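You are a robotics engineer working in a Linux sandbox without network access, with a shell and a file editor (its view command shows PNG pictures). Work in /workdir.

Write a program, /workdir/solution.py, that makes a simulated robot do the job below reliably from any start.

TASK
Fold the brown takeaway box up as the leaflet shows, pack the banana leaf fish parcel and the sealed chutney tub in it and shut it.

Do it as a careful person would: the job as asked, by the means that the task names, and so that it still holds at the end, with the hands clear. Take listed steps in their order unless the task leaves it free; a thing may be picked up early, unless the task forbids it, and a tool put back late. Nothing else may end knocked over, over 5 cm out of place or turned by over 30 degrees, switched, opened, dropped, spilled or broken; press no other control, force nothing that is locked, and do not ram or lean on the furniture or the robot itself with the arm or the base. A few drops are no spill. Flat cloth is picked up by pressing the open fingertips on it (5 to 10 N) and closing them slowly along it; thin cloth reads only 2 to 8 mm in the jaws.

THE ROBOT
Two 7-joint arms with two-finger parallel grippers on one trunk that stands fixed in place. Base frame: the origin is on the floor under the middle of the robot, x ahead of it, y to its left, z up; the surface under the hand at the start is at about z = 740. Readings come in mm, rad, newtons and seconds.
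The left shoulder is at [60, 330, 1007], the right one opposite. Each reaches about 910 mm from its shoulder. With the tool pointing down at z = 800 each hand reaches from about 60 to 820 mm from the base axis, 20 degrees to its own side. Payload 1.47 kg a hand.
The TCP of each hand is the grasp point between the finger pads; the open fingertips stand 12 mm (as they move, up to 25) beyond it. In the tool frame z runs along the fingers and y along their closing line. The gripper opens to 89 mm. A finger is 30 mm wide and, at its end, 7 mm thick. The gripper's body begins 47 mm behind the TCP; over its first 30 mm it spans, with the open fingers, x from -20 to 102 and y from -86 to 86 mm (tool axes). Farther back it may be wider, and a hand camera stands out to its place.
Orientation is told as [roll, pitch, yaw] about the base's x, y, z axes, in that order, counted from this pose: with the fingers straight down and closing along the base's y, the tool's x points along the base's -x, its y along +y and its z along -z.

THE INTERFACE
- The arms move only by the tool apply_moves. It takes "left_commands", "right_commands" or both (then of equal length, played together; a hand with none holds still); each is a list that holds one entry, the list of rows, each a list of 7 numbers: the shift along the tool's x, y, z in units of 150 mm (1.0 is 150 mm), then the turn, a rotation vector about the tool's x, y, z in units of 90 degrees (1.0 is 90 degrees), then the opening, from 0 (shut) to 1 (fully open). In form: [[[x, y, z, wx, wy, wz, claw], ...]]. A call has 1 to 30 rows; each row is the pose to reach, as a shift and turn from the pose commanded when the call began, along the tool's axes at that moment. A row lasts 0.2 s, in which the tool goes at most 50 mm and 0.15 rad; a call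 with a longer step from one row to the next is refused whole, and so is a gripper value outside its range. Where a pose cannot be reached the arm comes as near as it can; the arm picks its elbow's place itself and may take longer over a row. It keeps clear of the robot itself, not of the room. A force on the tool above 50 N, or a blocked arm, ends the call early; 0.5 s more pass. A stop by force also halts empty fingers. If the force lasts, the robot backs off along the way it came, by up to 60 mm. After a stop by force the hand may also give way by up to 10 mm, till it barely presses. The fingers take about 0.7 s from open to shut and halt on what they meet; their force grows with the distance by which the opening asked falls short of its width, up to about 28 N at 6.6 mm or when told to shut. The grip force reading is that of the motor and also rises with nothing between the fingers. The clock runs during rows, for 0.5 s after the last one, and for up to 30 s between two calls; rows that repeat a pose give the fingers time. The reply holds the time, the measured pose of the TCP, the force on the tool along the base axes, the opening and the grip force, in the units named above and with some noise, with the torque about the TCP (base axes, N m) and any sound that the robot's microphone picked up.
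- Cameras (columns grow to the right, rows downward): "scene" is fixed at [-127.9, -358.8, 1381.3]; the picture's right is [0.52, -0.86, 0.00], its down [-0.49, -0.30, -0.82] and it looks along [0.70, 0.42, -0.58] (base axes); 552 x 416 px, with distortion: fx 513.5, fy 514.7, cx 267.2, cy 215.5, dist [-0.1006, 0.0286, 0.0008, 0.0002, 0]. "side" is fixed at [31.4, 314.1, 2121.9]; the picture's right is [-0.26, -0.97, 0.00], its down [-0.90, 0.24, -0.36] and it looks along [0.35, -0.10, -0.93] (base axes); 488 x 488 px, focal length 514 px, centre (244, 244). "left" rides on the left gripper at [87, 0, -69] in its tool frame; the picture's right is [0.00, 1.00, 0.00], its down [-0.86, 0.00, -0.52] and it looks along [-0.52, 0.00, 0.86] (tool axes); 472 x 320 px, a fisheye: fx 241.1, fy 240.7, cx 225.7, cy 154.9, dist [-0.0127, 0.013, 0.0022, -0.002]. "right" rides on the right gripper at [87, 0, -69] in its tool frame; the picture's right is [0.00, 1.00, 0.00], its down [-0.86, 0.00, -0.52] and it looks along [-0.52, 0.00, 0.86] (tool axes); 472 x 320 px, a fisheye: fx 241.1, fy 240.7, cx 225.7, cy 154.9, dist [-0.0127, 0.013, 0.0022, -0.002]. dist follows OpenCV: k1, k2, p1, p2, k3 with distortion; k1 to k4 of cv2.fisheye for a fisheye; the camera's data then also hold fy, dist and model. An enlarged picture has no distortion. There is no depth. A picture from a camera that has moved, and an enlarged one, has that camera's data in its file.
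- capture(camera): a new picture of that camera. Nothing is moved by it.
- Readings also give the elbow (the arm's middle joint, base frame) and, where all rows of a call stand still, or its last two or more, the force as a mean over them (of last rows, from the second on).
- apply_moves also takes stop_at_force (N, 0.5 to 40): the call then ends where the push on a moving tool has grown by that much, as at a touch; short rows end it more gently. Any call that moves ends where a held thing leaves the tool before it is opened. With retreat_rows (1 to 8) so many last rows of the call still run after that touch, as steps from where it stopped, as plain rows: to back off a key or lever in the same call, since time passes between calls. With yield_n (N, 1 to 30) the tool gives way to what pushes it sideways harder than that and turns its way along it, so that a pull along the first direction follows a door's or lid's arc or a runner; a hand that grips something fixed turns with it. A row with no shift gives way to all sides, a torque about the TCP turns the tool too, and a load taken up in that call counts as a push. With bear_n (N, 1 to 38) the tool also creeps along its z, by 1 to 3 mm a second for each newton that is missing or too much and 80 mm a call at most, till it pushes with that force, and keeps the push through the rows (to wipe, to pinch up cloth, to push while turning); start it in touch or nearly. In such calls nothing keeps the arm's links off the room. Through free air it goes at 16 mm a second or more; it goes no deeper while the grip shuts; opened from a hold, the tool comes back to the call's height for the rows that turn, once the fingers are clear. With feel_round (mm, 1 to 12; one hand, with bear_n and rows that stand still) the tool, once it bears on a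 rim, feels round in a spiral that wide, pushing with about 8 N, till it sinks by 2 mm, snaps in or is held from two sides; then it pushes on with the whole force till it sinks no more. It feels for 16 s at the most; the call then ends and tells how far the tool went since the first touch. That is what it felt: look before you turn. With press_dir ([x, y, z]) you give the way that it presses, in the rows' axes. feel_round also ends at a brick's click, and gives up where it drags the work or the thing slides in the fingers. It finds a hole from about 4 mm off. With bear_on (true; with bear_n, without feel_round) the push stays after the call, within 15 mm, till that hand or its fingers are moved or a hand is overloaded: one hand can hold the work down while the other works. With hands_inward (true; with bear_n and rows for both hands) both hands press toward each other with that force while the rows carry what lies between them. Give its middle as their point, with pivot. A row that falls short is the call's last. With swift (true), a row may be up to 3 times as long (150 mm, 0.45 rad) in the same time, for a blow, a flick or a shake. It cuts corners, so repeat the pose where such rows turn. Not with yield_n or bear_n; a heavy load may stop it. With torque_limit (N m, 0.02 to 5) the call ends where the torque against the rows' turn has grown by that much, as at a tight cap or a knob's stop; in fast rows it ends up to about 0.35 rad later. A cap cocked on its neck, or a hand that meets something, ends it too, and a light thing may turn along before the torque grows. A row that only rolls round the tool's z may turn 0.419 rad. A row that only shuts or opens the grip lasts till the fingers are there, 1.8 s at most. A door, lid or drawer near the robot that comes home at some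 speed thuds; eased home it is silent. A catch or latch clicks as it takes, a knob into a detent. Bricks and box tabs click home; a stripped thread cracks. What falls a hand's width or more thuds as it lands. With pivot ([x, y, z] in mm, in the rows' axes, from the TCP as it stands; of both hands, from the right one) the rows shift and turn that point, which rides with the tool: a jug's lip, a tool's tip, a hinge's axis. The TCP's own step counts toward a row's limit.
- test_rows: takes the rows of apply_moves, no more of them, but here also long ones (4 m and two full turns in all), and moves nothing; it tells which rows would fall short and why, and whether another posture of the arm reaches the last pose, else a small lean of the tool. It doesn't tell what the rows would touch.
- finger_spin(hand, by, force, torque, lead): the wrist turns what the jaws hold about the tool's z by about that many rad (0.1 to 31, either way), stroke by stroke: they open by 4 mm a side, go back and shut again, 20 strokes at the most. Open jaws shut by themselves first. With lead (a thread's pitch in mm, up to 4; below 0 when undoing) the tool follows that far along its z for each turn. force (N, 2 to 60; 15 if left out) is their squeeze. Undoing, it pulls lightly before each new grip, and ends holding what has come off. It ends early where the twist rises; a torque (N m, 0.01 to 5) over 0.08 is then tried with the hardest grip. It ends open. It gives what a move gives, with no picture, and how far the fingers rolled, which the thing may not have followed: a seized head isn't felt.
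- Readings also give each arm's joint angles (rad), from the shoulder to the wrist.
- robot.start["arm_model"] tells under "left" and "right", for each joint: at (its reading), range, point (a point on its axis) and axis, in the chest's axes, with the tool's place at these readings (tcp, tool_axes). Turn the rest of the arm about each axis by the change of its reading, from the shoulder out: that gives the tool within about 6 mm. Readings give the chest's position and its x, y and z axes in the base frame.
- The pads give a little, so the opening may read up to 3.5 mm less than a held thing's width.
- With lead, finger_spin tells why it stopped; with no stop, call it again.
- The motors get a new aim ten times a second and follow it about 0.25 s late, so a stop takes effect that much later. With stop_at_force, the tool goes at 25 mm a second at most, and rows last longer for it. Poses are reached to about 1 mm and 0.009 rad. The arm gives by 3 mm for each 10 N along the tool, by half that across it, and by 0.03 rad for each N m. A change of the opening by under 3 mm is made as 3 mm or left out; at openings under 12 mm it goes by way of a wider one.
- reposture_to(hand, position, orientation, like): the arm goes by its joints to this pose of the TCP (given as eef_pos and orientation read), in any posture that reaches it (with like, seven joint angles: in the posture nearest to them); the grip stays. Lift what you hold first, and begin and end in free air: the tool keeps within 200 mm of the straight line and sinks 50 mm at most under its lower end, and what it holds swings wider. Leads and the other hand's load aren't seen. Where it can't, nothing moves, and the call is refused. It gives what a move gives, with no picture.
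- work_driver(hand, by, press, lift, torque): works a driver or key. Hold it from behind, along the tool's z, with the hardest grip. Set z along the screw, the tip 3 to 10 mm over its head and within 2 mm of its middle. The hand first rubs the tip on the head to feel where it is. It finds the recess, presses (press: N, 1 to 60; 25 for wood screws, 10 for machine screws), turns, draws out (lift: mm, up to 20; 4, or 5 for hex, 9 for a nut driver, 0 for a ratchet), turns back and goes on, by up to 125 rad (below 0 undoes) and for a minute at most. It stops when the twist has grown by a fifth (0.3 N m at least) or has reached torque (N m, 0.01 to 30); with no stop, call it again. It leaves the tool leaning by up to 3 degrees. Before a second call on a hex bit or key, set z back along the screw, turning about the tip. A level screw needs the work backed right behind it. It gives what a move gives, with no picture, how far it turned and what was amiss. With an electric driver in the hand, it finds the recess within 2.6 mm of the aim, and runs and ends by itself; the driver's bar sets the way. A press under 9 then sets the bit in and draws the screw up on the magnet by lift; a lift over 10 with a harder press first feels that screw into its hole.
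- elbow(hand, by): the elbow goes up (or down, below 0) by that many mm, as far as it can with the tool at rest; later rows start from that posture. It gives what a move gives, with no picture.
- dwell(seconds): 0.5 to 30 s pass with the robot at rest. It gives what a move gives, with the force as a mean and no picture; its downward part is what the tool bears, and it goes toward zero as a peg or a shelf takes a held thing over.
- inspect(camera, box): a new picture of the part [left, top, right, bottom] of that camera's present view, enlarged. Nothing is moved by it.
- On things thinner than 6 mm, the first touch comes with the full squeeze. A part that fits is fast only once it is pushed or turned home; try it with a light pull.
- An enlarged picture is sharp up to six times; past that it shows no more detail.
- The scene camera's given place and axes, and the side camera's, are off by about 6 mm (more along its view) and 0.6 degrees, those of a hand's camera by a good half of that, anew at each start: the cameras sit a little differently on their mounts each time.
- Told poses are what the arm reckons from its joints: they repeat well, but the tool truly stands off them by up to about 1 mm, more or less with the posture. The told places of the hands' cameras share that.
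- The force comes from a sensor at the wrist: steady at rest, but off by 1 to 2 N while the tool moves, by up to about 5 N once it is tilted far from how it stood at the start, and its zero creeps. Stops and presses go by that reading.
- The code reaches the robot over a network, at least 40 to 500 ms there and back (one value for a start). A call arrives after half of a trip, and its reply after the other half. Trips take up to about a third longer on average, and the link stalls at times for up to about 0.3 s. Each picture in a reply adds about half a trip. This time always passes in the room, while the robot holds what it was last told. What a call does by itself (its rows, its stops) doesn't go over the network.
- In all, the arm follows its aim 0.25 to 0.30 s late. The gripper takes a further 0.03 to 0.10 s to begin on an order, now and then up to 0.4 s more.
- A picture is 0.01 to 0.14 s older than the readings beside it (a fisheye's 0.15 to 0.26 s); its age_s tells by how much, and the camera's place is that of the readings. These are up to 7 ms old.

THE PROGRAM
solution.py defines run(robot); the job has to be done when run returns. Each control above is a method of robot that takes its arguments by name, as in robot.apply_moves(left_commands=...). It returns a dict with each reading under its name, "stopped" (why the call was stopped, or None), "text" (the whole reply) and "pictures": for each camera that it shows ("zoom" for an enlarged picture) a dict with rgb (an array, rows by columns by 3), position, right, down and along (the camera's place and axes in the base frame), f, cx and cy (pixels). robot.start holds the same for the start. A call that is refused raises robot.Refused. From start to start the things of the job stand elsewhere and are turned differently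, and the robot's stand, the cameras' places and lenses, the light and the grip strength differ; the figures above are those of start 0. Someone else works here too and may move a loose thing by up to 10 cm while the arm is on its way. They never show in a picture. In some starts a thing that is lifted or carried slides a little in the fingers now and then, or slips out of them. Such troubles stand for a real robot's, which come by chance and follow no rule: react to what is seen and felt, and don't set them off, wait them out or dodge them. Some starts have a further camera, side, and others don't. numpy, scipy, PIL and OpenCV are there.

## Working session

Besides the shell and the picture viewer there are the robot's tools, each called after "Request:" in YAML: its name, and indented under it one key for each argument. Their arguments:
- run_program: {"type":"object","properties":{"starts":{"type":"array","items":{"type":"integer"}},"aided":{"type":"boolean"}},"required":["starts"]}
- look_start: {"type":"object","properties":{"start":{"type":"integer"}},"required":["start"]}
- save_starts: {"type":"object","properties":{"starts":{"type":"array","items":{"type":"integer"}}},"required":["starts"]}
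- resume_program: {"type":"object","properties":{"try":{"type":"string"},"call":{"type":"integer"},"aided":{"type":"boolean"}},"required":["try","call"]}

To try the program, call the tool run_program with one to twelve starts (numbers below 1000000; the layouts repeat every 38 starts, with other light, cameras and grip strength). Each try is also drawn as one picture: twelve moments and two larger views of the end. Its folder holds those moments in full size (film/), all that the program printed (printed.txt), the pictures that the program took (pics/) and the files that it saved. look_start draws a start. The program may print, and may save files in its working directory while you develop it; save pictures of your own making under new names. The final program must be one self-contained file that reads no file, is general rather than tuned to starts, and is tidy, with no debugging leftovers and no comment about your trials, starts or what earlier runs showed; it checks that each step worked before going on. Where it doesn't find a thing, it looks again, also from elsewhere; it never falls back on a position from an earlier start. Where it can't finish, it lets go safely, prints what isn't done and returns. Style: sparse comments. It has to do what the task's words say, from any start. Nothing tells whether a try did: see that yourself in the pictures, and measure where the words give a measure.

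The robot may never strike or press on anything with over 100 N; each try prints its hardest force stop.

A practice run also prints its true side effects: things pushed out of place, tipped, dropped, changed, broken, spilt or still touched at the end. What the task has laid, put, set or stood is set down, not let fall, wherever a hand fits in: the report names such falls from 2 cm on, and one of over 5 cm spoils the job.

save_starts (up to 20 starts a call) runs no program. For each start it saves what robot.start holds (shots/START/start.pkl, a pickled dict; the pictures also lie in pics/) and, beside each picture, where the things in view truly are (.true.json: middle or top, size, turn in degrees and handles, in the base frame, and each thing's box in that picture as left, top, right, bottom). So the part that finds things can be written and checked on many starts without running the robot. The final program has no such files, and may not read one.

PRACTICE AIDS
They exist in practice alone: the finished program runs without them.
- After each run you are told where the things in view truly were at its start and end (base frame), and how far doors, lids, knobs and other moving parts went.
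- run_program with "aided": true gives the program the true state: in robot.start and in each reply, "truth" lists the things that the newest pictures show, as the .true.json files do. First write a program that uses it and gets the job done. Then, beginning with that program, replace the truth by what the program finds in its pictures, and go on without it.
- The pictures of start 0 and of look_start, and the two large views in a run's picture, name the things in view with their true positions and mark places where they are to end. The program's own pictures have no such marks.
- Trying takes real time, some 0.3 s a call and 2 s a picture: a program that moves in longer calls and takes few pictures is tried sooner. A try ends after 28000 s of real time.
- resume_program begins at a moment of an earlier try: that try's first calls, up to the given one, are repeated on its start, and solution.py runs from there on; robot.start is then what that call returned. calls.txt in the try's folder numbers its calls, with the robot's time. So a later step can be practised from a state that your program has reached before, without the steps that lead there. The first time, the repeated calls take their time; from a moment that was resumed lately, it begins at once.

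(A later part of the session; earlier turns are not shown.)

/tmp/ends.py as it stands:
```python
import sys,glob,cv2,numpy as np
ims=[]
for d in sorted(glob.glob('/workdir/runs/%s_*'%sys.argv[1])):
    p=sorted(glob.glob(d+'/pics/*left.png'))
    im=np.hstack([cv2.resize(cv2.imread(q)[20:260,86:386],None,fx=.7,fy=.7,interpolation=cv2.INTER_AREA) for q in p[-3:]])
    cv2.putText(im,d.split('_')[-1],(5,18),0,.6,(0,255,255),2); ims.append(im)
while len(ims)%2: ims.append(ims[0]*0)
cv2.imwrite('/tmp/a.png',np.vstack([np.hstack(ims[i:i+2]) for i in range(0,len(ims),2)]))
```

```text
truly, at the start (base frame, mm): brown takeaway box middle [509.0, 209.0, 741.0], turned -114.0 degrees; banana leaf fish parcel middle [518.0, -127.0, 758.0], turned 15.0 degrees; brown takeaway box inside top [510.0, 208.0, 743.0], turned -114.0 degrees; sealed chutney tub middle [543.0, -219.0, 760.0], turned 15.0 degrees; brown takeaway box front wall middle [406.0, 254.0, 741.0], turned to -0.0 degrees (shut 90.0, open 0.0); brown takeaway box left side middle [558.0, 323.0, 741.0], turned to 0.0 degrees (shut 90.0, open 0.0); brown takeaway box wall top middle [380.0, 265.0, 741.0], turned to -0.0 degrees (shut 90.0, open 0.0); brown takeaway box left front ear middle [455.0, 367.0, 741.0], turned to -0.0 degrees (shut 90.0, open 0.0); brown takeaway box inner wall middle [355.0, 276.0, 741.0], turned to -0.0 degrees (shut 90.0, open 0.0); brown takeaway box back wall middle [611.0, 164.0, 741.0], turned to -0.0 degrees (shut 90.0, open 0.0); brown takeaway box right side middle [459.0, 95.0, 741.0], turned to 0.0 degrees (shut 90.0, open 0.0); brown takeaway box right front ear middle [356.0, 140.0, 741.0], turned to -0.0 degrees (shut 90.0, open 0.0); brown takeaway box left back ear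 middle [660.0, 278.0, 741.0], turned to 0.0 degrees (shut 90.0, open 0.0); brown takeaway box right back ear middle [561.0, 51.0, 741.0], turned to 0.0 degrees (shut 90.0, open 0.0); brown takeaway box lid middle [709.0, 122.0, 741.0], turned to 0.0 degrees (shut 90.0, open 0.0); brown takeaway box left lid wing middle [757.0, 225.0, 741.0], turned to 0.0 degrees (shut 90.0, open 0.0)
truly, at the end (base frame, mm): brown takeaway box middle [403.0, 60.0, 741.0], turned -82.0 degrees; banana leaf fish parcel middle [408.0, 98.0, 757.0], turned 98.0 degrees; brown takeaway box inside top [405.0, 60.0, 743.0], turned -82.0 degrees; sealed chutney tub middle [415.0, 12.0, 759.0], turned 15.0 degrees; brown takeaway box left side middle [390.0, 158.0, 767.0], turned to 89.4 degrees (shut 90.0, open 0.0); brown takeaway box left lid wing middle [395.0, 153.0, 772.0], turned to 94.3 degrees (shut 90.0, open 0.0); brown takeaway box left front ear middle [311.0, 118.0, 767.0], turned to 89.6 degrees (shut 90.0, open 0.0); brown takeaway box left back ear middle [476.0, 142.0, 767.0], turned to 89.4 degrees (shut 90.0, open 0.0); brown takeaway box wall top middle [321.0, 49.0, 792.0], turned to 85.4 degrees (shut 90.0, open 0.0)
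truly, parts that move: brown takeaway box front wall turns from 90 (shut) to 0 (open) degrees: -0 at the start, -0 to 90.7 on the way, 89.4 at the end; brown takeaway box left side turns from 90 (shut) to 0 (open) degrees: 0 at the start, 0 to 145.8 on the way, 89.4 at the end; brown takeaway box wall top turns from 90 (shut) to 0 (open) degrees: -0 at the start, -0 to 98.4 on the way, 85.4 at the end; brown takeaway box left front ear turns from 90 (shut) to 0 (open) degrees: -0 at the start, -26.7 to 146.1 on the way, 89.6 at the end; brown takeaway box inner wall turns from 90 (shut) to 0 (open) degrees: -0 at the start, -0 to 109.9 on the way, 93.8 at the end; brown takeaway box back wall turns from 90 (shut) to 0 (open) degrees: -0 at the start, -0.7 to 90.5 on the way, 87.5 at the end; brown takeaway box right side turns from 90 (shut) to 0 (open) degrees: 0 at the start, 0 to 145.9 on the way, 89.2 at the end; brown takeaway box right front ear turns from 90 (shut) to 0 (open) degrees: -0 at the start, -27.1 to 145.3 on the way, 89.6 at the end

start 5038: the program ran to its end; ended at 915 s after 336 calls; force stops 0; side effects: none; picture: runs/076_start5038/film.png
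truly, at the start (base frame, mm): brown takeaway box middle [522.0, 165.0, 741.0], turned -87.0 degrees; banana leaf fish parcel middle [359.0, -66.0, 758.0], turned 22.0 degrees; brown takeaway box inside top [524.0, 165.0, 743.0], turned -87.0 degrees; sealed chutney tub middle [395.0, -155.0, 760.0], turned 22.0 degrees; brown takeaway box left side middle [516.0, 289.0, 741.0], turned to 0.0 degrees (shut 90.0, open 0.0); brown takeaway box front wall middle [411.0, 159.0, 741.0], turned to -0.0 degrees (shut 90.0, open 0.0); brown takeaway box left front ear middle [403.0, 283.0, 741.0], turned to -0.0 degrees (shut 90.0, open 0.0); brown takeaway box wall top middle [382.0, 157.0, 741.0], turned to -0.0 degrees (shut 90.0, open 0.0); brown takeaway box inner wall middle [355.0, 156.0, 741.0], turned to -0.0 degrees (shut 90.0, open 0.0); brown takeaway box left back ear middle [627.0, 294.0, 741.0], turned to 0.0 degrees (shut 90.0, open 0.0); brown takeaway box back wall middle [634.0, 171.0, 741.0], turned to -0.0 degrees (shut 90.0, open 0.0); brown takeaway box right side middle [529.0, 41.0, 741.0], turned to 0.0 degrees (shut 90.0, open 0.0); small steel tray middle [372.0, -100.0, 746.0], turned 22.0 degrees; brown takeaway box right front ear middle [417.0, 35.0, 741.0], turned to -0.0 degrees (shut 90.0, open 0.0); brown takeaway box right back ear middle [640.0, 47.0, 741.0], turned to 0.0 degrees (shut 90.0, open 0.0); brown takeaway box lid middle [740.0, 176.0, 741.0], turned to 0.0 degrees (shut 90.0, open 0.0)
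truly, at the end (base frame, mm): brown takeaway box middle [392.0, 142.0, 741.0], turned -74.0 degrees; banana leaf fish parcel middle [384.0, 176.0, 757.0], turned 106.0 degrees; brown takeaway box inside top [394.0, 142.0, 743.0], turned -74.0 degrees; sealed chutney tub middle [408.0, 103.0, 759.0], turned 22.0 degrees; brown takeaway box left lid wing middle [370.0, 232.0, 772.0], turned to 93.5 degrees (shut 90.0, open 0.0); brown takeaway box left side middle [365.0, 237.0, 767.0], turned to 89.3 degrees (shut 90.0, open 0.0); brown takeaway box left front ear middle [293.0, 186.0, 767.0], turned to 89.6 degrees (shut 90.0, open 0.0); brown takeaway box left back ear middle [453.0, 233.0, 767.0], turned to 89.4 degrees (shut 90.0, open 0.0); brown takeaway box wall top middle [312.0, 119.0, 792.0], turned to 86.1 degrees (shut 90.0, open 0.0); brown takeaway box lid middle [399.0, 144.0, 791.0], turned to 92.8 degrees (shut 90.0, open 0.0); brown takeaway box lid flap middle [320.0, 121.0, 770.0], turned to 86.9 degrees (shut 90.0, open 0.0); brown takeaway box inner wall middle [315.0, 120.0, 767.0], turned to 93.1 degrees (shut 90.0, open 0.0); brown takeaway box front wall middle [309.0, 118.0, 767.0], turned to 89.4 degrees (shut 90.0, open 0.0); brown takeaway box back wall middle [476.0, 166.0, 767.0], turned to 87.5 degrees (shut 90.0, open 0.0)
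truly, parts that move: brown takeaway box left side turns from 90 (shut) to 0 (open) degrees: 0 at the start, 0 to 146.3 on the way, 89.3 at the end; brown takeaway box front wall turns from 90 (shut) to 0 (open) degrees: -0 at the start, -0 to 90.7 on the way, 89.4 at the end; brown takeaway box left front ear turns from 90 (shut) to 0 (open) degrees: -0 at the start, -27.9 to 143.1 on the way, 89.6 at the end; brown takeaway box wall top turns from 90 (shut) to 0 (open) degrees: -0 at the start, -0 to 98.4 on the way, 86.1 at the end; brown takeaway box inner wall turns from 90 (shut) to 0 (open) degrees: -0 at the start, -0 to 109.6 on the way, 93.1 at the end; brown takeaway box left back ear turns from 90 (shut) to 0 (open) degrees: 0 at the start, -27.9 to 143.2 on the way, 89.4 at the end; brown takeaway box back wall turns from 90 (shut) to 0 (open) degrees: -0 at the start, -1 to 90.5 on the way, 87.5 at the end; brown takeaway box right side turns from 90 (shut) to 0 (open) degrees: 0 at the start, 0 to 146.6 on the way, 89.3 at the end

start 5039: the program ran to its end; ended at 906 s after 337 calls; force stops 0; side effects: none; picture: runs/076_start5039/film.png
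truly, at the start (base frame, mm): brown takeaway box middle [466.0, -9.0, 741.0], turned -87.0 degrees; banana leaf fish parcel middle [488.0, -283.0, 758.0], turned 25.0 degrees; brown takeaway box inside top [468.0, -9.0, 743.0], turned -87.0 degrees; sealed chutney tub middle [528.0, -370.0, 760.0], turned 25.0 degrees; brown takeaway box front wall middle [354.0, -15.0, 741.0], turned to -0.0 degrees (shut 90.0, open 0.0); brown takeaway box left front ear middle [347.0, 109.0, 741.0], turned to -0.0 degrees (shut 90.0, open 0.0); brown takeaway box wall top middle [326.0, -16.0, 741.0], turned to -0.0 degrees (shut 90.0, open 0.0); brown takeaway box right front ear middle [360.0, -138.0, 741.0], turned to -0.0 degrees (shut 90.0, open 0.0); brown takeaway box left side middle [460.0, 115.0, 741.0], turned to 0.0 degrees (shut 90.0, open 0.0); small steel tray middle [503.0, -316.0, 746.0], turned 25.0 degrees; brown takeaway box inner wall middle [298.0, -17.0, 741.0], turned to -0.0 degrees (shut 90.0, open 0.0); brown takeaway box right side middle [472.0, -133.0, 741.0], turned to 0.0 degrees (shut 90.0, open 0.0); brown takeaway box back wall middle [578.0, -3.0, 741.0], turned to -0.0 degrees (shut 90.0, open 0.0); brown takeaway box left back ear middle [571.0, 121.0, 741.0], turned to 0.0 degrees (shut 90.0, open 0.0); brown takeaway box right back ear middle [583.0, -127.0, 741.0], turned to 0.0 degrees (shut 90.0, open 0.0)
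truly, at the end (base frame, mm): brown takeaway box middle [403.0, 60.0, 741.0], turned -82.0 degrees; banana leaf fish parcel middle [403.0, 96.0, 757.0], turned 98.0 degrees; brown takeaway box inside top [405.0, 60.0, 743.0], turned -82.0 degrees; sealed chutney tub middle [414.0, 18.0, 759.0], turned 25.0 degrees; brown takeaway box left lid wing middle [394.0, 153.0, 773.0], turned to 93.4 degrees (shut 90.0, open 0.0); brown takeaway box left side middle [389.0, 158.0, 767.0], turned to 89.5 degrees (shut 90.0, open 0.0); small steel tray middle [503.0, -316.0, 746.0], turned 25.0 degrees; brown takeaway box left front ear middle [311.0, 117.0, 767.0], turned to 89.6 degrees (shut 90.0, open 0.0); brown takeaway box left back ear middle [476.0, 142.0, 767.0], turned to 89.4 degrees (shut 90.0, open 0.0); brown takeaway box wall top middle [320.0, 48.0, 792.0], turned to 86.6 degrees (shut 90.0, open 0.0)
truly, parts that move: brown takeaway box front wall turns from 90 (shut) to 0 (open) degrees: -0 at the start, -0 to 90.6 on the way, 89.4 at the end; brown takeaway box left front ear turns from 90 (shut) to 0 (open) degrees: -0 at the start, -27.9 to 146.7 on the way, 89.6 at the end; brown takeaway box wall top turns from 90 (shut) to 0 (open) degrees: -0 at the start, -0 to 98.4 on the way, 86.6 at the end; brown takeaway box right front ear turns from 90 (shut) to 0 (open) degrees: -0 at the start, -27.9 to 146.1 on the way, 89.6 at the end; brown takeaway box left side turns from 90 (shut) to 0 (open) degrees: 0 at the start, 0 to 146.8 on the way, 89.5 at the end; brown takeaway box inner wall turns from 90 (shut) to 0 (open) degrees: -0 at the start, -0 to 108.8 on the way, 92.6 at the end; brown takeaway box right side turns from 90 (shut) to 0 (open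) degrees: 0 at the start, 0 to 146.6 on the way, 89.2 at the end; brown takeaway box back wall turns from 90 (shut) to 0 (open) degrees: -0 at the start, -0.9 to 90.5 on the way, 87.4 at the end
```

```bash
cd /workdir; python3 /tmp/ends.py 076
```

```text
(no output)
```

View /tmp/a.png

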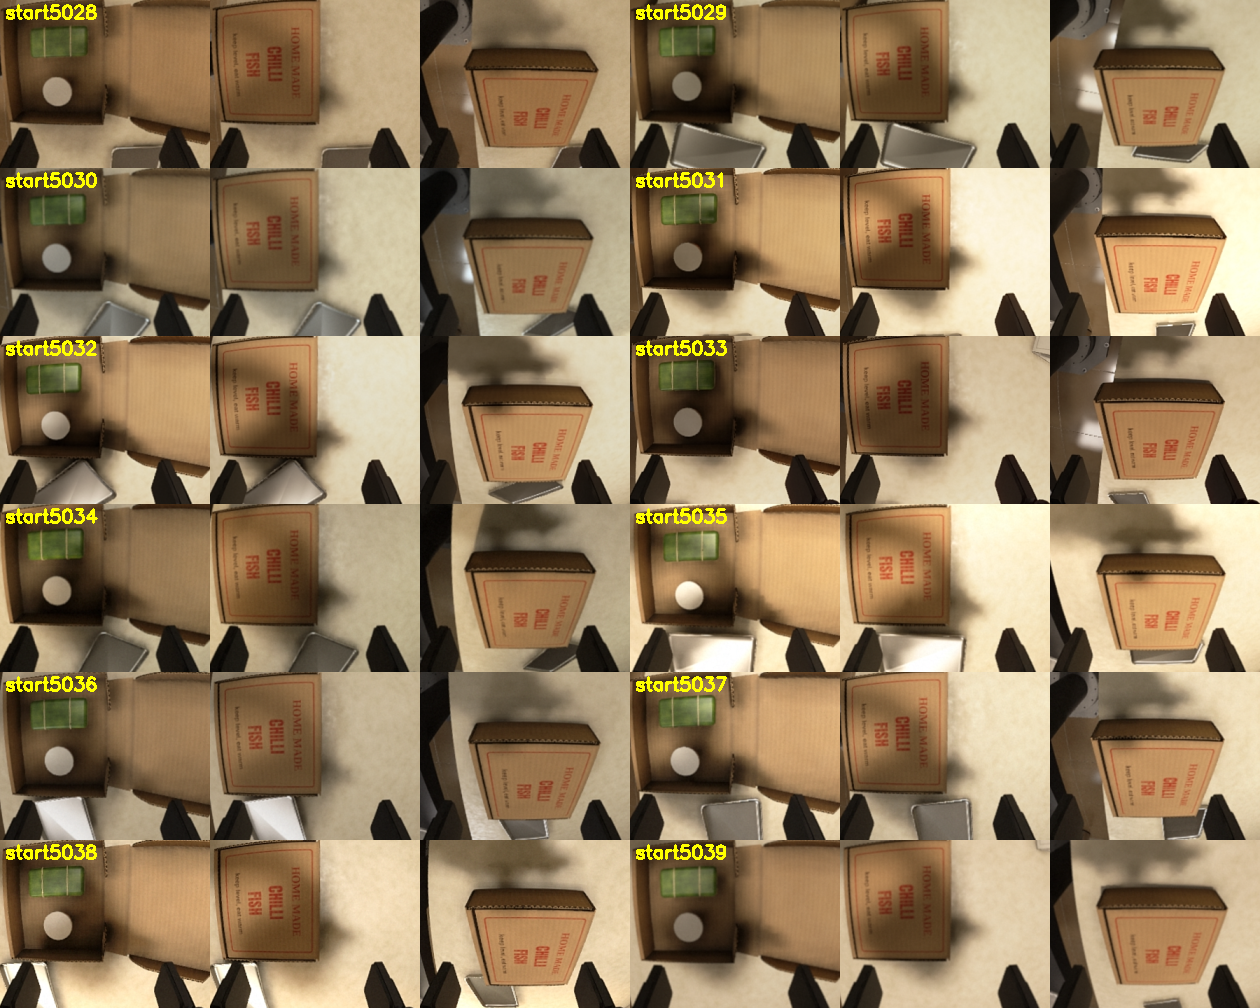

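Request:
run_program:
  starts: [5040,5041,5042,5043,5044,5045,5046]

```text
start 5040: the program ran to its end; ended at 928 s after 332 calls; force stops 0; side effects: none; picture: runs/077_start5040/film.png
truly, at the start (base frame, mm): brown takeaway box middle [460.0, 185.0, 741.0], turned -97.0 degrees; banana leaf fish parcel middle [430.0, -135.0, 758.0], turned 147.0 degrees; brown takeaway box inside top [462.0, 185.0, 743.0], turned -97.0 degrees; sealed chutney tub middle [482.0, -55.0, 760.0], turned 147.0 degrees; brown takeaway box left side middle [474.0, 308.0, 741.0], turned to 0.0 degrees (shut 90.0, open 0.0); small steel tray middle [450.0, -105.0, 746.0], turned 147.0 degrees; brown takeaway box back wall middle [571.0, 172.0, 741.0], turned to -0.0 degrees (shut 90.0, open 0.0); brown takeaway box left back ear middle [585.0, 295.0, 741.0], turned to 0.0 degrees (shut 90.0, open 0.0); brown takeaway box front wall middle [349.0, 198.0, 741.0], turned to -0.0 degrees (shut 90.0, open 0.0); brown takeaway box left front ear middle [363.0, 321.0, 741.0], turned to -0.0 degrees (shut 90.0, open 0.0); brown takeaway box wall top middle [321.0, 201.0, 741.0], turned to -0.0 degrees (shut 90.0, open 0.0); brown takeaway box right side middle [445.0, 62.0, 741.0], turned to 0.0 degrees (shut 90.0, open 0.0); brown takeaway box inner wall middle [293.0, 205.0, 741.0], turned to -0.0 degrees (shut 90.0, open 0.0); brown takeaway box right back ear middle [556.0, 49.0, 741.0], turned to 0.0 degrees (shut 90.0, open 0.0); brown takeaway box lid middle [677.0, 159.0, 741.0], turned to 0.0 degrees (shut 90.0, open 0.0); brown takeaway box left lid wing middle [693.0, 272.0, 741.0], turned to 0.0 degrees (shut 90.0, open 0.0)
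truly, at the end (base frame, mm): brown takeaway box middle [392.0, 111.0, 741.0], turned -74.0 degrees; brown takeaway box inside top [394.0, 112.0, 743.0], turned -74.0 degrees; brown takeaway box left lid wing middle [369.0, 202.0, 772.0], turned to 92.7 degrees (shut 90.0, open 0.0); brown takeaway box left side middle [365.0, 207.0, 767.0], turned to 89.2 degrees (shut 90.0, open 0.0); brown takeaway box left front ear middle [293.0, 156.0, 767.0], turned to 89.6 degrees (shut 90.0, open 0.0); brown takeaway box left back ear middle [453.0, 203.0, 767.0], turned to 89.5 degrees (shut 90.0, open 0.0); brown takeaway box lid middle [398.0, 113.0, 792.0], turned to 90.8 degrees (shut 90.0, open 0.0); brown takeaway box wall top middle [312.0, 89.0, 792.0], turned to 85.7 degrees (shut 90.0, open 0.0); brown takeaway box lid flap middle [319.0, 91.0, 771.0], turned to 89.1 degrees (shut 90.0, open 0.0); brown takeaway box inner wall middle [316.0, 90.0, 767.0], turned to 93.5 degrees (shut 90.0, open 0.0); brown takeaway box front wall middle [309.0, 88.0, 767.0], turned to 89.4 degrees (shut 90.0, open 0.0); brown takeaway box back wall middle [476.0, 135.0, 767.0], turned to 89.0 degrees (shut 90.0, open 0.0)
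truly, parts that move: brown takeaway box left side turns from 90 (shut) to 0 (open) degrees: 0 at the start, 0 to 146.7 on the way, 89.2 at the end; brown takeaway box back wall turns from 90 (shut) to 0 (open) degrees: -0 at the start, -1.1 to 90.5 on the way, 89 at the end; brown takeaway box left back ear turns from 90 (shut) to 0 (open) degrees: 0 at the start, -27.9 to 143 on the way, 89.5 at the end; brown takeaway box front wall turns from 90 (shut) to 0 (open) degrees: -0 at the start, -0 to 90.6 on the way, 89.4 at the end; brown takeaway box left front ear turns from 90 (shut) to 0 (open) degrees: -0 at the start, -27.9 to 145.2 on the way, 89.6 at the end; brown takeaway box wall top turns from 90 (shut) to 0 (open) degrees: -0 at the start, -0 to 98.4 on the way, 85.7 at the end; brown takeaway box right side turns from 90 (shut) to 0 (open) degrees: 0 at the start, 0 to 147.8 on the way, 89.2 at the end; brown takeaway box inner wall turns from 90 (shut) to 0 (open) degrees: -0 at the start, -0 to 108.5 on the way, 93.5 at the end

start 5041: the program ran to its end; ended at 879 s after 340 calls; force stops 0; side effects: none; picture: runs/077_start5041/film.png
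truly, at the start (base frame, mm): brown takeaway box middle [411.0, 28.0, 741.0], turned -85.0 degrees; banana leaf fish parcel middle [346.0, -302.0, 758.0], turned 146.0 degrees; brown takeaway box inside top [413.0, 28.0, 743.0], turned -85.0 degrees; sealed chutney tub middle [400.0, -223.0, 760.0], turned 146.0 degrees; brown takeaway box left back ear middle [511.0, 161.0, 741.0], turned to 0.0 degrees (shut 90.0, open 0.0); brown takeaway box back wall middle [523.0, 38.0, 741.0], turned to -0.0 degrees (shut 90.0, open 0.0); brown takeaway box left side middle [400.0, 152.0, 741.0], turned to 0.0 degrees (shut 90.0, open 0.0); brown takeaway box left lid wing middle [622.0, 161.0, 741.0], turned to 0.0 degrees (shut 90.0, open 0.0); brown takeaway box lid middle [629.0, 47.0, 741.0], turned to 0.0 degrees (shut 90.0, open 0.0); brown takeaway box right back ear middle [533.0, -86.0, 741.0], turned to 0.0 degrees (shut 90.0, open 0.0); brown takeaway box left front ear middle [288.0, 142.0, 741.0], turned to -0.0 degrees (shut 90.0, open 0.0); brown takeaway box front wall middle [300.0, 18.0, 741.0], turned to -0.0 degrees (shut 90.0, open 0.0); brown takeaway box right side middle [422.0, -96.0, 741.0], turned to 0.0 degrees (shut 90.0, open 0.0); brown takeaway box right lid wing middle [642.0, -66.0, 741.0], turned to 0.0 degrees (shut 90.0, open 0.0); brown takeaway box lid flap middle [730.0, 56.0, 741.0], turned to 0.0 degrees (shut 90.0, open 0.0); brown takeaway box wall top middle [272.0, 16.0, 741.0], turned to -0.0 degrees (shut 90.0, open 0.0)
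truly, at the end (base frame, mm): brown takeaway box middle [394.0, 40.0, 741.0], turned -86.0 degrees; banana leaf fish parcel middle [402.0, 78.0, 757.0], turned -87.0 degrees; brown takeaway box inside top [396.0, 40.0, 743.0], turned -86.0 degrees; sealed chutney tub middle [403.0, -7.0, 759.0], turned 145.0 degrees; small steel tray middle [366.0, -272.0, 746.0], turned 146.0 degrees; brown takeaway box left side middle [388.0, 139.0, 767.0], turned to 89.2 degrees (shut 90.0, open 0.0); brown takeaway box left lid wing middle [392.0, 134.0, 772.0], turned to 91.0 degrees (shut 90.0, open 0.0); brown takeaway box left front ear middle [306.0, 104.0, 767.0], turned to 89.6 degrees (shut 90.0, open 0.0); takeaway box leaflet middle [637.0, 422.0, 873.0], turned -69.0 degrees
truly, parts that move: brown takeaway box left back ear turns from 90 (shut) to 0 (open) degrees: 0 at the start, -27.9 to 142.3 on the way, 89.4 at the end; brown takeaway box back wall turns from 90 (shut) to 0 (open) degrees: -0 at the start, -1.4 to 90.5 on the way, 87.5 at the end; brown takeaway box left side turns from 90 (shut) to 0 (open) degrees: 0 at the start, 0 to 146.5 on the way, 89.2 at the end; brown takeaway box left lid wing turns from 90 (shut) to 0 (open) degrees: 0 at the start, 0 to 154 on the way, 91 at the end; brown takeaway box lid turns from 90 (shut) to 0 (open) degrees: 0 at the start, -1.5 to 92.4 on the way, 92.4 at the end; brown takeaway box right back ear turns from 90 (shut) to 0 (open) degrees: 0 at the start, -27.9 to 142 on the way, 89.4 at the end; brown takeaway box left front ear turns from 90 (shut) to 0 (open) degrees: -0 at the start, -27.9 to 145.3 on the way, 89.6 at the end; brown takeaway box front wall turns from 90 (shut) to 0 (open) degrees: -0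 at the start, -0 to 90.7 on the way, 89.4 at the end

start 5042: the program ran to its end; ended at 903 s after 338 calls; force stops 0; side effects: none; picture: runs/077_start5042/film.png
truly, at the start (base frame, mm): brown takeaway box middle [358.0, 113.0, 741.0], turned -91.0 degrees; banana leaf fish parcel middle [484.0, -251.0, 758.0], turned -147.0 degrees; brown takeaway box inside top [360.0, 113.0, 743.0], turned -91.0 degrees; sealed chutney tub middle [432.0, -171.0, 760.0], turned -147.0 degrees; brown takeaway box back wall middle [470.0, 111.0, 741.0], turned to -0.0 degrees (shut 90.0, open 0.0); small steel tray middle [465.0, -221.0, 746.0], turned -147.0 degrees; brown takeaway box left back ear middle [472.0, 235.0, 741.0], turned to 0.0 degrees (shut 90.0, open 0.0); brown takeaway box left side middle [361.0, 237.0, 741.0], turned to 0.0 degrees (shut 90.0, open 0.0); brown takeaway box lid middle [576.0, 109.0, 741.0], turned to 0.0 degrees (shut 90.0, open 0.0); yellow napkin middle [611.0, -510.0, 746.0], its own corners [[536.0, -508.0, 741.0], [434.0, -604.0, 742.0], [621.0, -448.0, 742.0], [805.0, -443.0, 749.0]], 54% lying open; brown takeaway box right back ear middle [466.0, -13.0, 741.0], turned to 0.0 degrees (shut 90.0, open 0.0); brown takeaway box left lid wing middle [582.0, 222.0, 741.0], turned to 0.0 degrees (shut 90.0, open 0.0); brown takeaway box right side middle [355.0, -11.0, 741.0], turned to 0.0 degrees (shut 90.0, open 0.0); brown takeaway box front wall middle [246.0, 116.0, 741.0], turned to -0.0 degrees (shut 90.0, open 0.0); brown takeaway box right lid wing middle [577.0, -5.0, 741.0], turned to 0.0 degrees (shut 90.0, open 0.0); brown takeaway box left front ear middle [248.0, 240.0, 741.0], turned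 to -0.0 degrees (shut 90.0, open 0.0)
truly, at the end (base frame, mm): brown takeaway box middle [404.0, 62.0, 741.0], turned -82.0 degrees; banana leaf fish parcel middle [405.0, 98.0, 757.0], turned -82.0 degrees; brown takeaway box inside top [406.0, 62.0, 743.0], turned -82.0 degrees; sealed chutney tub middle [415.0, 19.0, 759.0], turned -147.0 degrees; brown takeaway box left side middle [390.0, 160.0, 767.0], turned to 89.3 degrees (shut 90.0, open 0.0); brown takeaway box left lid wing middle [395.0, 155.0, 772.0], turned to 93.2 degrees (shut 90.0, open 0.0); brown takeaway box left front ear middle [312.0, 120.0, 767.0], turned to 89.6 degrees (shut 90.0, open 0.0); small steel tray middle [465.0, -221.0, 746.0], turned -147.0 degrees; brown takeaway box left back ear middle [477.0, 144.0, 767.0], turned to 89.4 degrees (shut 90.0, open 0.0); brown takeaway box wall top middle [321.0, 50.0, 792.0], turned to 86.7 degrees (shut 90.0, open 0.0)
truly, parts that move: brown takeaway box back wall turns from 90 (shut) to 0 (open) degrees: -0 at the start, -0.1 to 90.5 on the way, 87.5 at the end; brown takeaway box left back ear turns from 90 (shut) to 0 (open) degrees: 0 at the start, -27.9 to 141 on the way, 89.4 at the end; brown takeaway box left side turns from 90 (shut) to 0 (open) degrees: 0 at the start, 0 to 146.3 on the way, 89.3 at the end; brown takeaway box lid turns from 90 (shut) to 0 (open) degrees: 0 at the start, -1.2 to 92.5 on the way, 92.5 at the end; brown takeaway box right back ear turns from 90 (shut) to 0 (open) degrees: 0 at the start, -28.1 to 140.1 on the way, 89.4 at the end; brown takeaway box left lid wing turns from 90 (shut) to 0 (open) degrees: 0 at the start, 0 to 158 on the way, 93.2 at the end; brown takeaway box right side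 turns from 90 (shut) to 0 (open) degrees: 0 at the start, 0 to 146.9 on the way, 89.3 at the end; brown takeaway box front wall turns from 90 (shut) to 0 (open) degrees: -0 at the start, -0 to 90.6 on the way, 89.4 at the end

start 5043: the program ran to its end; ended at 879 s after 338 calls; force stops 0; side effects: none; picture: runs/077_start5043/film.png
truly, at the start (base frame, mm): brown takeaway box middle [500.0, 82.0, 741.0], turned -100.0 degrees; banana leaf fish parcel middle [586.0, -229.0, 758.0], turned 5.0 degrees; brown takeaway box inside top [502.0, 82.0, 743.0], turned -100.0 degrees; sealed chutney tub middle [594.0, -325.0, 760.0], turned 5.0 degrees; small steel tray middle [589.0, -265.0, 746.0], turned 5.0 degrees; brown takeaway box left front ear middle [412.0, 224.0, 741.0], turned to -0.0 degrees (shut 90.0, open 0.0); brown takeaway box front wall middle [390.0, 102.0, 741.0], turned to -0.0 degrees (shut 90.0, open 0.0); brown takeaway box right back ear middle [588.0, -60.0, 741.0], turned to 0.0 degrees (shut 90.0, open 0.0); brown takeaway box wall top middle [362.0, 107.0, 741.0], turned to -0.0 degrees (shut 90.0, open 0.0); brown takeaway box left side middle [522.0, 204.0, 741.0], turned to 0.0 degrees (shut 90.0, open 0.0); brown takeaway box inner wall middle [335.0, 112.0, 741.0], turned to -0.0 degrees (shut 90.0, open 0.0); brown takeaway box right lid wing middle [698.0, -69.0, 741.0], turned to 0.0 degrees (shut 90.0, open 0.0); brown takeaway box right side middle [478.0, -40.0, 741.0], turned to 0.0 degrees (shut 90.0, open 0.0); brown takeaway box right front ear middle [368.0, -20.0, 741.0], turned to -0.0 degrees (shut 90.0, open 0.0); brown takeaway box left back ear middle [632.0, 184.0, 741.0], turned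 to 0.0 degrees (shut 90.0, open 0.0); brown takeaway box back wall middle [610.0, 62.0, 741.0], turned to -0.0 degrees (shut 90.0, open 0.0)
truly, at the end (base frame, mm): brown takeaway box middle [404.0, 60.0, 741.0], turned -82.0 degrees; banana leaf fish parcel middle [408.0, 97.0, 757.0], turned 98.0 degrees; brown takeaway box inside top [406.0, 60.0, 743.0], turned -82.0 degrees; sealed chutney tub middle [416.0, 14.0, 759.0], turned 4.0 degrees; brown takeaway box left side middle [391.0, 158.0, 767.0], turned to 89.6 degrees (shut 90.0, open 0.0); brown takeaway box left lid wing middle [395.0, 153.0, 772.0], turned to 92.2 degrees (shut 90.0, open 0.0); brown takeaway box left front ear middle [312.0, 117.0, 767.0], turned to 89.6 degrees (shut 90.0, open 0.0); brown takeaway box left back ear middle [477.0, 142.0, 767.0], turned to 89.4 degrees (shut 90.0, open 0.0); brown takeaway box wall top middle [322.0, 48.0, 792.0], turned to 85.8 degrees (shut 90.0, open 0.0)
truly, parts that move: brown takeaway box left front ear turns from 90 (shut) to 0 (open) degrees: -0 at the start, -27.6 to 145.2 on the way, 89.6 at the end; brown takeaway box front wall turns from 90 (shut) to 0 (open) degrees: -0 at the start, -0 to 90.6 on the way, 89.4 at the end; brown takeaway box right back ear turns from 90 (shut) to 0 (open) degrees: 0 at the start, -27.9 to 144.2 on the way, 89.4 at the end; brown takeaway box wall top turns from 90 (shut) to 0 (open) degrees: -0 at the start, -0 to 98.5 on the way, 85.8 at the end; brown takeaway box left side turns from 90 (shut) to 0 (open) degrees: 0 at the start, 0 to 146.1 on the way, 89.6 at the end; brown takeaway box inner wall turns from 90 (shut) to 0 (open) degrees: -0 at the start, -0 to 110 on the way, 93.4 at the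 end; brown takeaway box right lid wing turns from 90 (shut) to 0 (open) degrees: 0 at the start, 0 to 157.9 on the way, 93.4 at the end; brown takeaway box right side turns from 90 (shut) to 0 (open) degrees: 0 at the start, 0 to 146.5 on the way, 89.5 at the end

start 5044: the program ran to its end; ended at 923 s after 349 calls; force stops 0; side effects: none; picture: runs/077_start5044/film.png
truly, at the start (base frame, mm): brown takeaway box middle [394.0, 131.0, 741.0], turned -92.0 degrees; banana leaf fish parcel middle [328.0, -192.0, 758.0], turned 137.0 degrees; brown takeaway box inside top [396.0, 131.0, 743.0], turned -92.0 degrees; sealed chutney tub middle [393.0, -122.0, 760.0], turned 137.0 degrees; small steel tray middle [352.0, -166.0, 746.0], turned 137.0 degrees; brown takeaway box right back ear middle [501.0, 4.0, 741.0], turned to 0.0 degrees (shut 90.0, open 0.0); brown takeaway box right side middle [390.0, 7.0, 741.0], turned to 0.0 degrees (shut 90.0, open 0.0); brown takeaway box left side middle [398.0, 255.0, 741.0], turned to 0.0 degrees (shut 90.0, open 0.0); brown takeaway box left back ear middle [509.0, 251.0, 741.0], turned to 0.0 degrees (shut 90.0, open 0.0); brown takeaway box back wall middle [506.0, 127.0, 741.0], turned to -0.0 degrees (shut 90.0, open 0.0); brown takeaway box right lid wing middle [612.0, 10.0, 741.0], turned to 0.0 degrees (shut 90.0, open 0.0); brown takeaway box right front ear middle [277.0, 11.0, 741.0], turned to -0.0 degrees (shut 90.0, open 0.0); brown takeaway box left front ear middle [286.0, 259.0, 741.0], turned to -0.0 degrees (shut 90.0, open 0.0); brown takeaway box front wall middle [282.0, 135.0, 741.0], turned to -0.0 degrees (shut 90.0, open 0.0); brown takeaway box wall top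 middle [254.0, 136.0, 741.0], turned to -0.0 degrees (shut 90.0, open 0.0); brown takeaway box inner wall middle [226.0, 137.0, 741.0], turned to -0.0 degrees (shut 90.0, open 0.0)
truly, at the end (base frame, mm): brown takeaway box middle [403.0, 70.0, 741.0], turned -82.0 degrees; banana leaf fish parcel middle [405.0, 108.0, 757.0], turned 98.0 degrees; brown takeaway box inside top [405.0, 70.0, 743.0], turned -82.0 degrees; sealed chutney tub middle [415.0, 25.0, 759.0], turned 137.0 degrees; brown takeaway box left side middle [389.0, 168.0, 767.0], turned to 89.3 degrees (shut 90.0, open 0.0); brown takeaway box left lid wing middle [394.0, 163.0, 772.0], turned to 92.7 degrees (shut 90.0, open 0.0); brown takeaway box left front ear middle [311.0, 127.0, 767.0], turned to 89.6 degrees (shut 90.0, open 0.0); small steel tray middle [352.0, -166.0, 746.0], turned 137.0 degrees; brown takeaway box left back ear middle [476.0, 152.0, 767.0], turned to 89.4 degrees (shut 90.0, open 0.0); brown takeaway box wall top middle [321.0, 58.0, 792.0], turned to 87.8 degrees (shut 90.0, open 0.0); brown takeaway box lid middle [410.0, 71.0, 791.0], turned to 92.6 degrees (shut 90.0, open 0.0)
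truly, parts that move: brown takeaway box right back ear turns from 90 (shut) to 0 (open) degrees: 0 at the start, -27 to 144.7 on the way, 89.4 at the end; brown takeaway box right side turns from 90 (shut) to 0 (open) degrees: 0 at the start, 0 to 145.9 on the way, 89.3 at the end; brown takeaway box left side turns from 90 (shut) to 0 (open) degrees: 0 at the start, 0 to 146.5 on the way, 89.3 at the end; brown takeaway box left back ear turns from 90 (shut) to 0 (open) degrees: 0 at the start, -27.9 to 142.2 on the way, 89.4 at the end; brown takeaway box back wall turns from 90 (shut) to 0 (open) degrees: -0 at the start, -0.1 to 90.5 on the way, 87.5 at the end; brown takeaway box right lid wing turns from 90 (shut) to 0 (open) degrees: 0 at the start, 0 to 156.1 on the way, 92.4 at the end; brown takeaway box right front ear turns from 90 (shut) to 0 (open) degrees: -0 at the start, -27.1 to 144 on the way, 89.6 at the end; brown takeaway box left front ear turns from 90 (shut) to 0 (open) degrees: -0 at the start, -27.9 to 144.2 on the way, 89.6 at the end
front roll: the wall slipped off

start 5045: the program ran to its end; ended at 931 s after 334 calls; force stops 0; side effects: none; picture: runs/077_start5045/film.png
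truly, at the start (base frame, mm): brown takeaway box middle [540.0, 143.0, 741.0], turned -127.0 degrees; banana leaf fish parcel middle [526.0, -130.0, 758.0], turned -23.0 degrees; brown takeaway box inside top [541.0, 142.0, 743.0], turned -127.0 degrees; sealed chutney tub middle [488.0, -219.0, 760.0], turned -23.0 degrees; brown takeaway box wall top middle [428.0, 228.0, 741.0], turned to -0.0 degrees (shut 90.0, open 0.0); brown takeaway box inner wall middle [406.0, 245.0, 741.0], turned to -0.0 degrees (shut 90.0, open 0.0); brown takeaway box front wall middle [451.0, 211.0, 741.0], turned to -0.0 degrees (shut 90.0, open 0.0); small steel tray middle [512.0, -164.0, 746.0], turned -23.0 degrees; brown takeaway box right front ear middle [375.0, 112.0, 741.0], turned to -0.0 degrees (shut 90.0, open 0.0); brown takeaway box right back ear middle [553.0, -23.0, 741.0], turned to 0.0 degrees (shut 90.0, open 0.0); brown takeaway box left front ear middle [525.0, 310.0, 741.0], turned to -0.0 degrees (shut 90.0, open 0.0); brown takeaway box right side middle [465.0, 44.0, 741.0], turned to 0.0 degrees (shut 90.0, open 0.0); brown takeaway box right lid wing middle [647.0, -82.0, 741.0], turned to 0.0 degrees (shut 90.0, open 0.0); brown takeaway box left side middle [615.0, 242.0, 741.0], turned to 0.0 degrees (shut 90.0, open 0.0); brown takeaway box back wall middle [629.0, 75.0, 741.0], turned to -0.0 degrees (shut 90.0, open 0.0); brown takeaway box left back ear middle [703.0, 175.0, 741.0], turned to 0.0 degrees (shut 90.0, open 0.0)
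truly, at the end (base frame, mm): brown takeaway box middle [403.0, 63.0, 741.0], turned -82.0 degrees; banana leaf fish parcel middle [411.0, 98.0, 757.0], turned 98.0 degrees; brown takeaway box inside top [405.0, 63.0, 743.0], turned -82.0 degrees; sealed chutney tub middle [417.0, 9.0, 759.0], turned -23.0 degrees; brown takeaway box left side middle [390.0, 161.0, 767.0], turned to 89.2 degrees (shut 90.0, open 0.0); brown takeaway box left lid wing middle [394.0, 156.0, 772.0], turned to 93.5 degrees (shut 90.0, open 0.0); brown takeaway box left back ear middle [477.0, 145.0, 767.0], turned to 89.5 degrees (shut 90.0, open 0.0); brown takeaway box wall top middle [321.0, 52.0, 792.0], turned to 84.5 degrees (shut 90.0, open 0.0)
truly, parts that move: brown takeaway box wall top turns from 90 (shut) to 0 (open) degrees: -0 at the start, -0 to 98.4 on the way, 84.5 at the end; brown takeaway box inner wall turns from 90 (shut) to 0 (open) degrees: -0 at the start, -0 to 109.2 on the way, 94.6 at the end; brown takeaway box front wall turns from 90 (shut) to 0 (open) degrees: -0 at the start, -0 to 90.6 on the way, 89.4 at the end; brown takeaway box right front ear turns from 90 (shut) to 0 (open) degrees: -0 at the start, -26.7 to 148.3 on the way, 89.6 at the end; brown takeaway box right back ear turns from 90 (shut) to 0 (open) degrees: 0 at the start, -26.6 to 142.9 on the way, 89.5 at the end; brown takeaway box left front ear turns from 90 (shut) to 0 (open) degrees: -0 at the start, -26.5 to 143.9 on the way, 89.6 at the end; brown takeaway box right side turns from 90 (shut) to 0 (open) degrees: 0 at the start, 0 to 145.7 on the way, 89.2 at the end; brown takeaway box right lid wing turns from 90 (shut) to 0 (open) degrees: 0 at the start, 0 to 158.2 on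 the way, 94 at the end

start 5046: the program ran to its end; ended at 880 s after 333 calls; force stops 0; side effects: none; picture: runs/077_start5046/film.png
truly, at the start (base frame, mm): brown takeaway box middle [500.0, 200.0, 741.0], turned -111.0 degrees; banana leaf fish parcel middle [412.0, -98.0, 758.0], turned 122.0 degrees; brown takeaway box inside top [502.0, 200.0, 743.0], turned -111.0 degrees; sealed chutney tub middle [493.0, -48.0, 760.0], turned 122.0 degrees; brown takeaway box left front ear middle [439.0, 356.0, 741.0], turned to -0.0 degrees (shut 90.0, open 0.0); brown takeaway box left side middle [544.0, 316.0, 741.0], turned to 0.0 degrees (shut 90.0, open 0.0); brown takeaway box front wall middle [395.0, 240.0, 741.0], turned to -0.0 degrees (shut 90.0, open 0.0); small steel tray middle [442.0, -79.0, 746.0], turned 122.0 degrees; brown takeaway box wall top middle [369.0, 250.0, 741.0], turned to -0.0 degrees (shut 90.0, open 0.0); brown takeaway box inner wall middle [343.0, 260.0, 741.0], turned to -0.0 degrees (shut 90.0, open 0.0); brown takeaway box left back ear middle [648.0, 277.0, 741.0], turned to 0.0 degrees (shut 90.0, open 0.0); brown takeaway box right side middle [456.0, 84.0, 741.0], turned to 0.0 degrees (shut 90.0, open 0.0); brown takeaway box right front ear middle [351.0, 124.0, 741.0], turned to -0.0 degrees (shut 90.0, open 0.0); brown takeaway box back wall middle [604.0, 161.0, 741.0], turned to -0.0 degrees (shut 90.0, open 0.0); brown takeaway box right back ear middle [560.0, 45.0, 741.0], turned to 0.0 degrees (shut 90.0, open 0.0); takeaway box leaflet middle [697.0, 654.0, 873.0], turned -94.0 degrees
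truly, at the end (base frame, mm): brown takeaway box middle [394.0, 122.0, 741.0], turned -74.0 degrees; banana leaf fish parcel middle [391.0, 159.0, 757.0], turned 106.0 degrees; brown takeaway box inside top [396.0, 122.0, 743.0], turned -74.0 degrees; sealed chutney tub middle [413.0, 80.0, 759.0], turned 122.0 degrees; brown takeaway box left lid wing middle [373.0, 213.0, 772.0], turned to 93.3 degrees (shut 90.0, open 0.0); brown takeaway box left side middle [368.0, 217.0, 767.0], turned to 89.3 degrees (shut 90.0, open 0.0); brown takeaway box left front ear middle [295.0, 167.0, 767.0], turned to 89.6 degrees (shut 90.0, open 0.0); brown takeaway box left back ear middle [456.0, 213.0, 767.0], turned to 89.4 degrees (shut 90.0, open 0.0); brown takeaway box lid middle [401.0, 124.0, 791.0], turned to 92.7 degrees (shut 90.0, open 0.0); brown takeaway box wall top middle [314.0, 99.0, 792.0], turned to 85.8 degrees (shut 90.0, open 0.0); brown takeaway box lid flap middle [322.0, 101.0, 770.0], turned to 87.0 degrees (shut 90.0, open 0.0); brown takeaway box inner wall middle [318.0, 100.0, 767.0], turned to 93.4 degrees (shut 90.0, open 0.0); brown takeaway box front wall middle [311.0, 98.0, 767.0], turned to 89.4 degrees (shut 90.0, open 0.0); brown takeaway box back wall middle [479.0, 145.0, 767.0], turned to 87.5 degrees (shut 90.0, open 0.0)
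truly, parts that move: brown takeaway box left front ear turns from 90 (shut) to 0 (open) degrees: -0 at the start, -27.9 to 148.5 on the way, 89.6 at the end; brown takeaway box left side turns from 90 (shut) to 0 (open) degrees: 0 at the start, 0 to 146.5 on the way, 89.3 at the end; brown takeaway box front wall turns from 90 (shut) to 0 (open) degrees: -0 at the start, -0 to 90.6 on the way, 89.4 at the end; brown takeaway box wall top turns from 90 (shut) to 0 (open) degrees: -0 at the start, -0 to 98.4 on the way, 85.8 at the end; brown takeaway box inner wall turns from 90 (shut) to 0 (open) degrees: -0 at the start, -0 to 109.7 on the way, 93.4 at the end; brown takeaway box left back ear turns from 90 (shut) to 0 (open) degrees: 0 at the start, -27.9 to 143.5 on the way, 89.4 at the end; brown takeaway box right side turns from 90 (shut) to 0 (open) degrees: 0 at the start, 0 to 145.9 on the way, 89.3 at the end; brown takeaway box right front ear turns from 90 (shut) to 0 (open) degrees: -0 at the start, -27 to 148 on the way, 89.6 at the end
```

```bash
cd /workdir; cmp solution.py /tmp/solution_075.py && echo same; python3 /tmp/ends.py 077; ls -la /tmp/a.png
```

```text
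same
-rw-r--r-- 1 agent agent 1129077 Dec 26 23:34 /tmp/a.png
```

View /tmp/a.png

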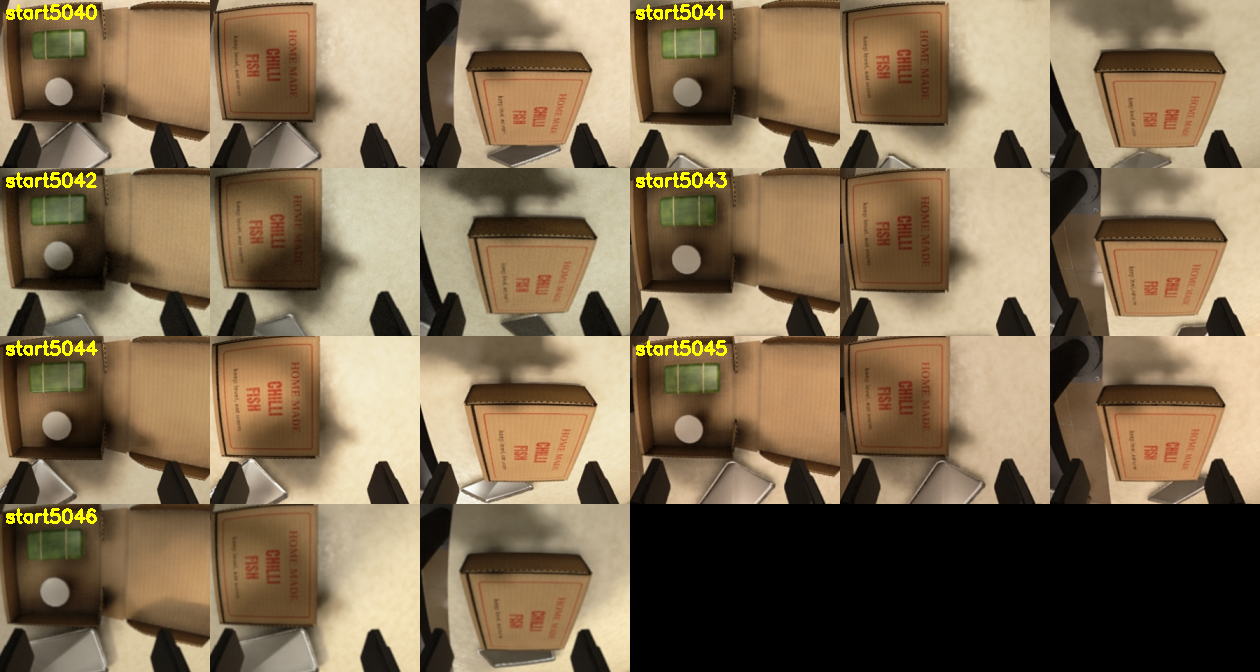

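```bash
cat /tmp/ends.py; ls /workdir; ls /workdir/* -d | head -50
```

```text
import sys,glob,cv2,numpy as np
ims=[]
for d in sorted(glob.glob('/workdir/runs/%s_*'%sys.argv[1])):
    p=sorted(glob.glob(d+'/pics/*left.png'))
    im=np.hstack([cv2.resize(cv2.imread(q)[20:260,86:386],None,fx=.7,fy=.7,interpolation=cv2.INTER_AREA) for q in p[-3:]])
    cv2.putText(im,d.split('_')[-1],(5,18),0,.6,(0,255,255),2); ims.append(im)
while len(ims)%2: ims.append(ims[0]*0)
cv2.imwrite('/tmp/a.png',np.vstack([np.hstack(ims[i:i+2]) for i in range(0,len(ims),2)]))
__pycache__
dev
geo.py
mont.py
pics
runs
shots
solution.py
src
start0
/workdir/__pycache__
/workdir/dev
/workdir/geo.py
/workdir/mont.py
/workdir/pics
/workdir/runs
/workdir/shots
/workdir/solution.py
/workdir/src
/workdir/start0
```

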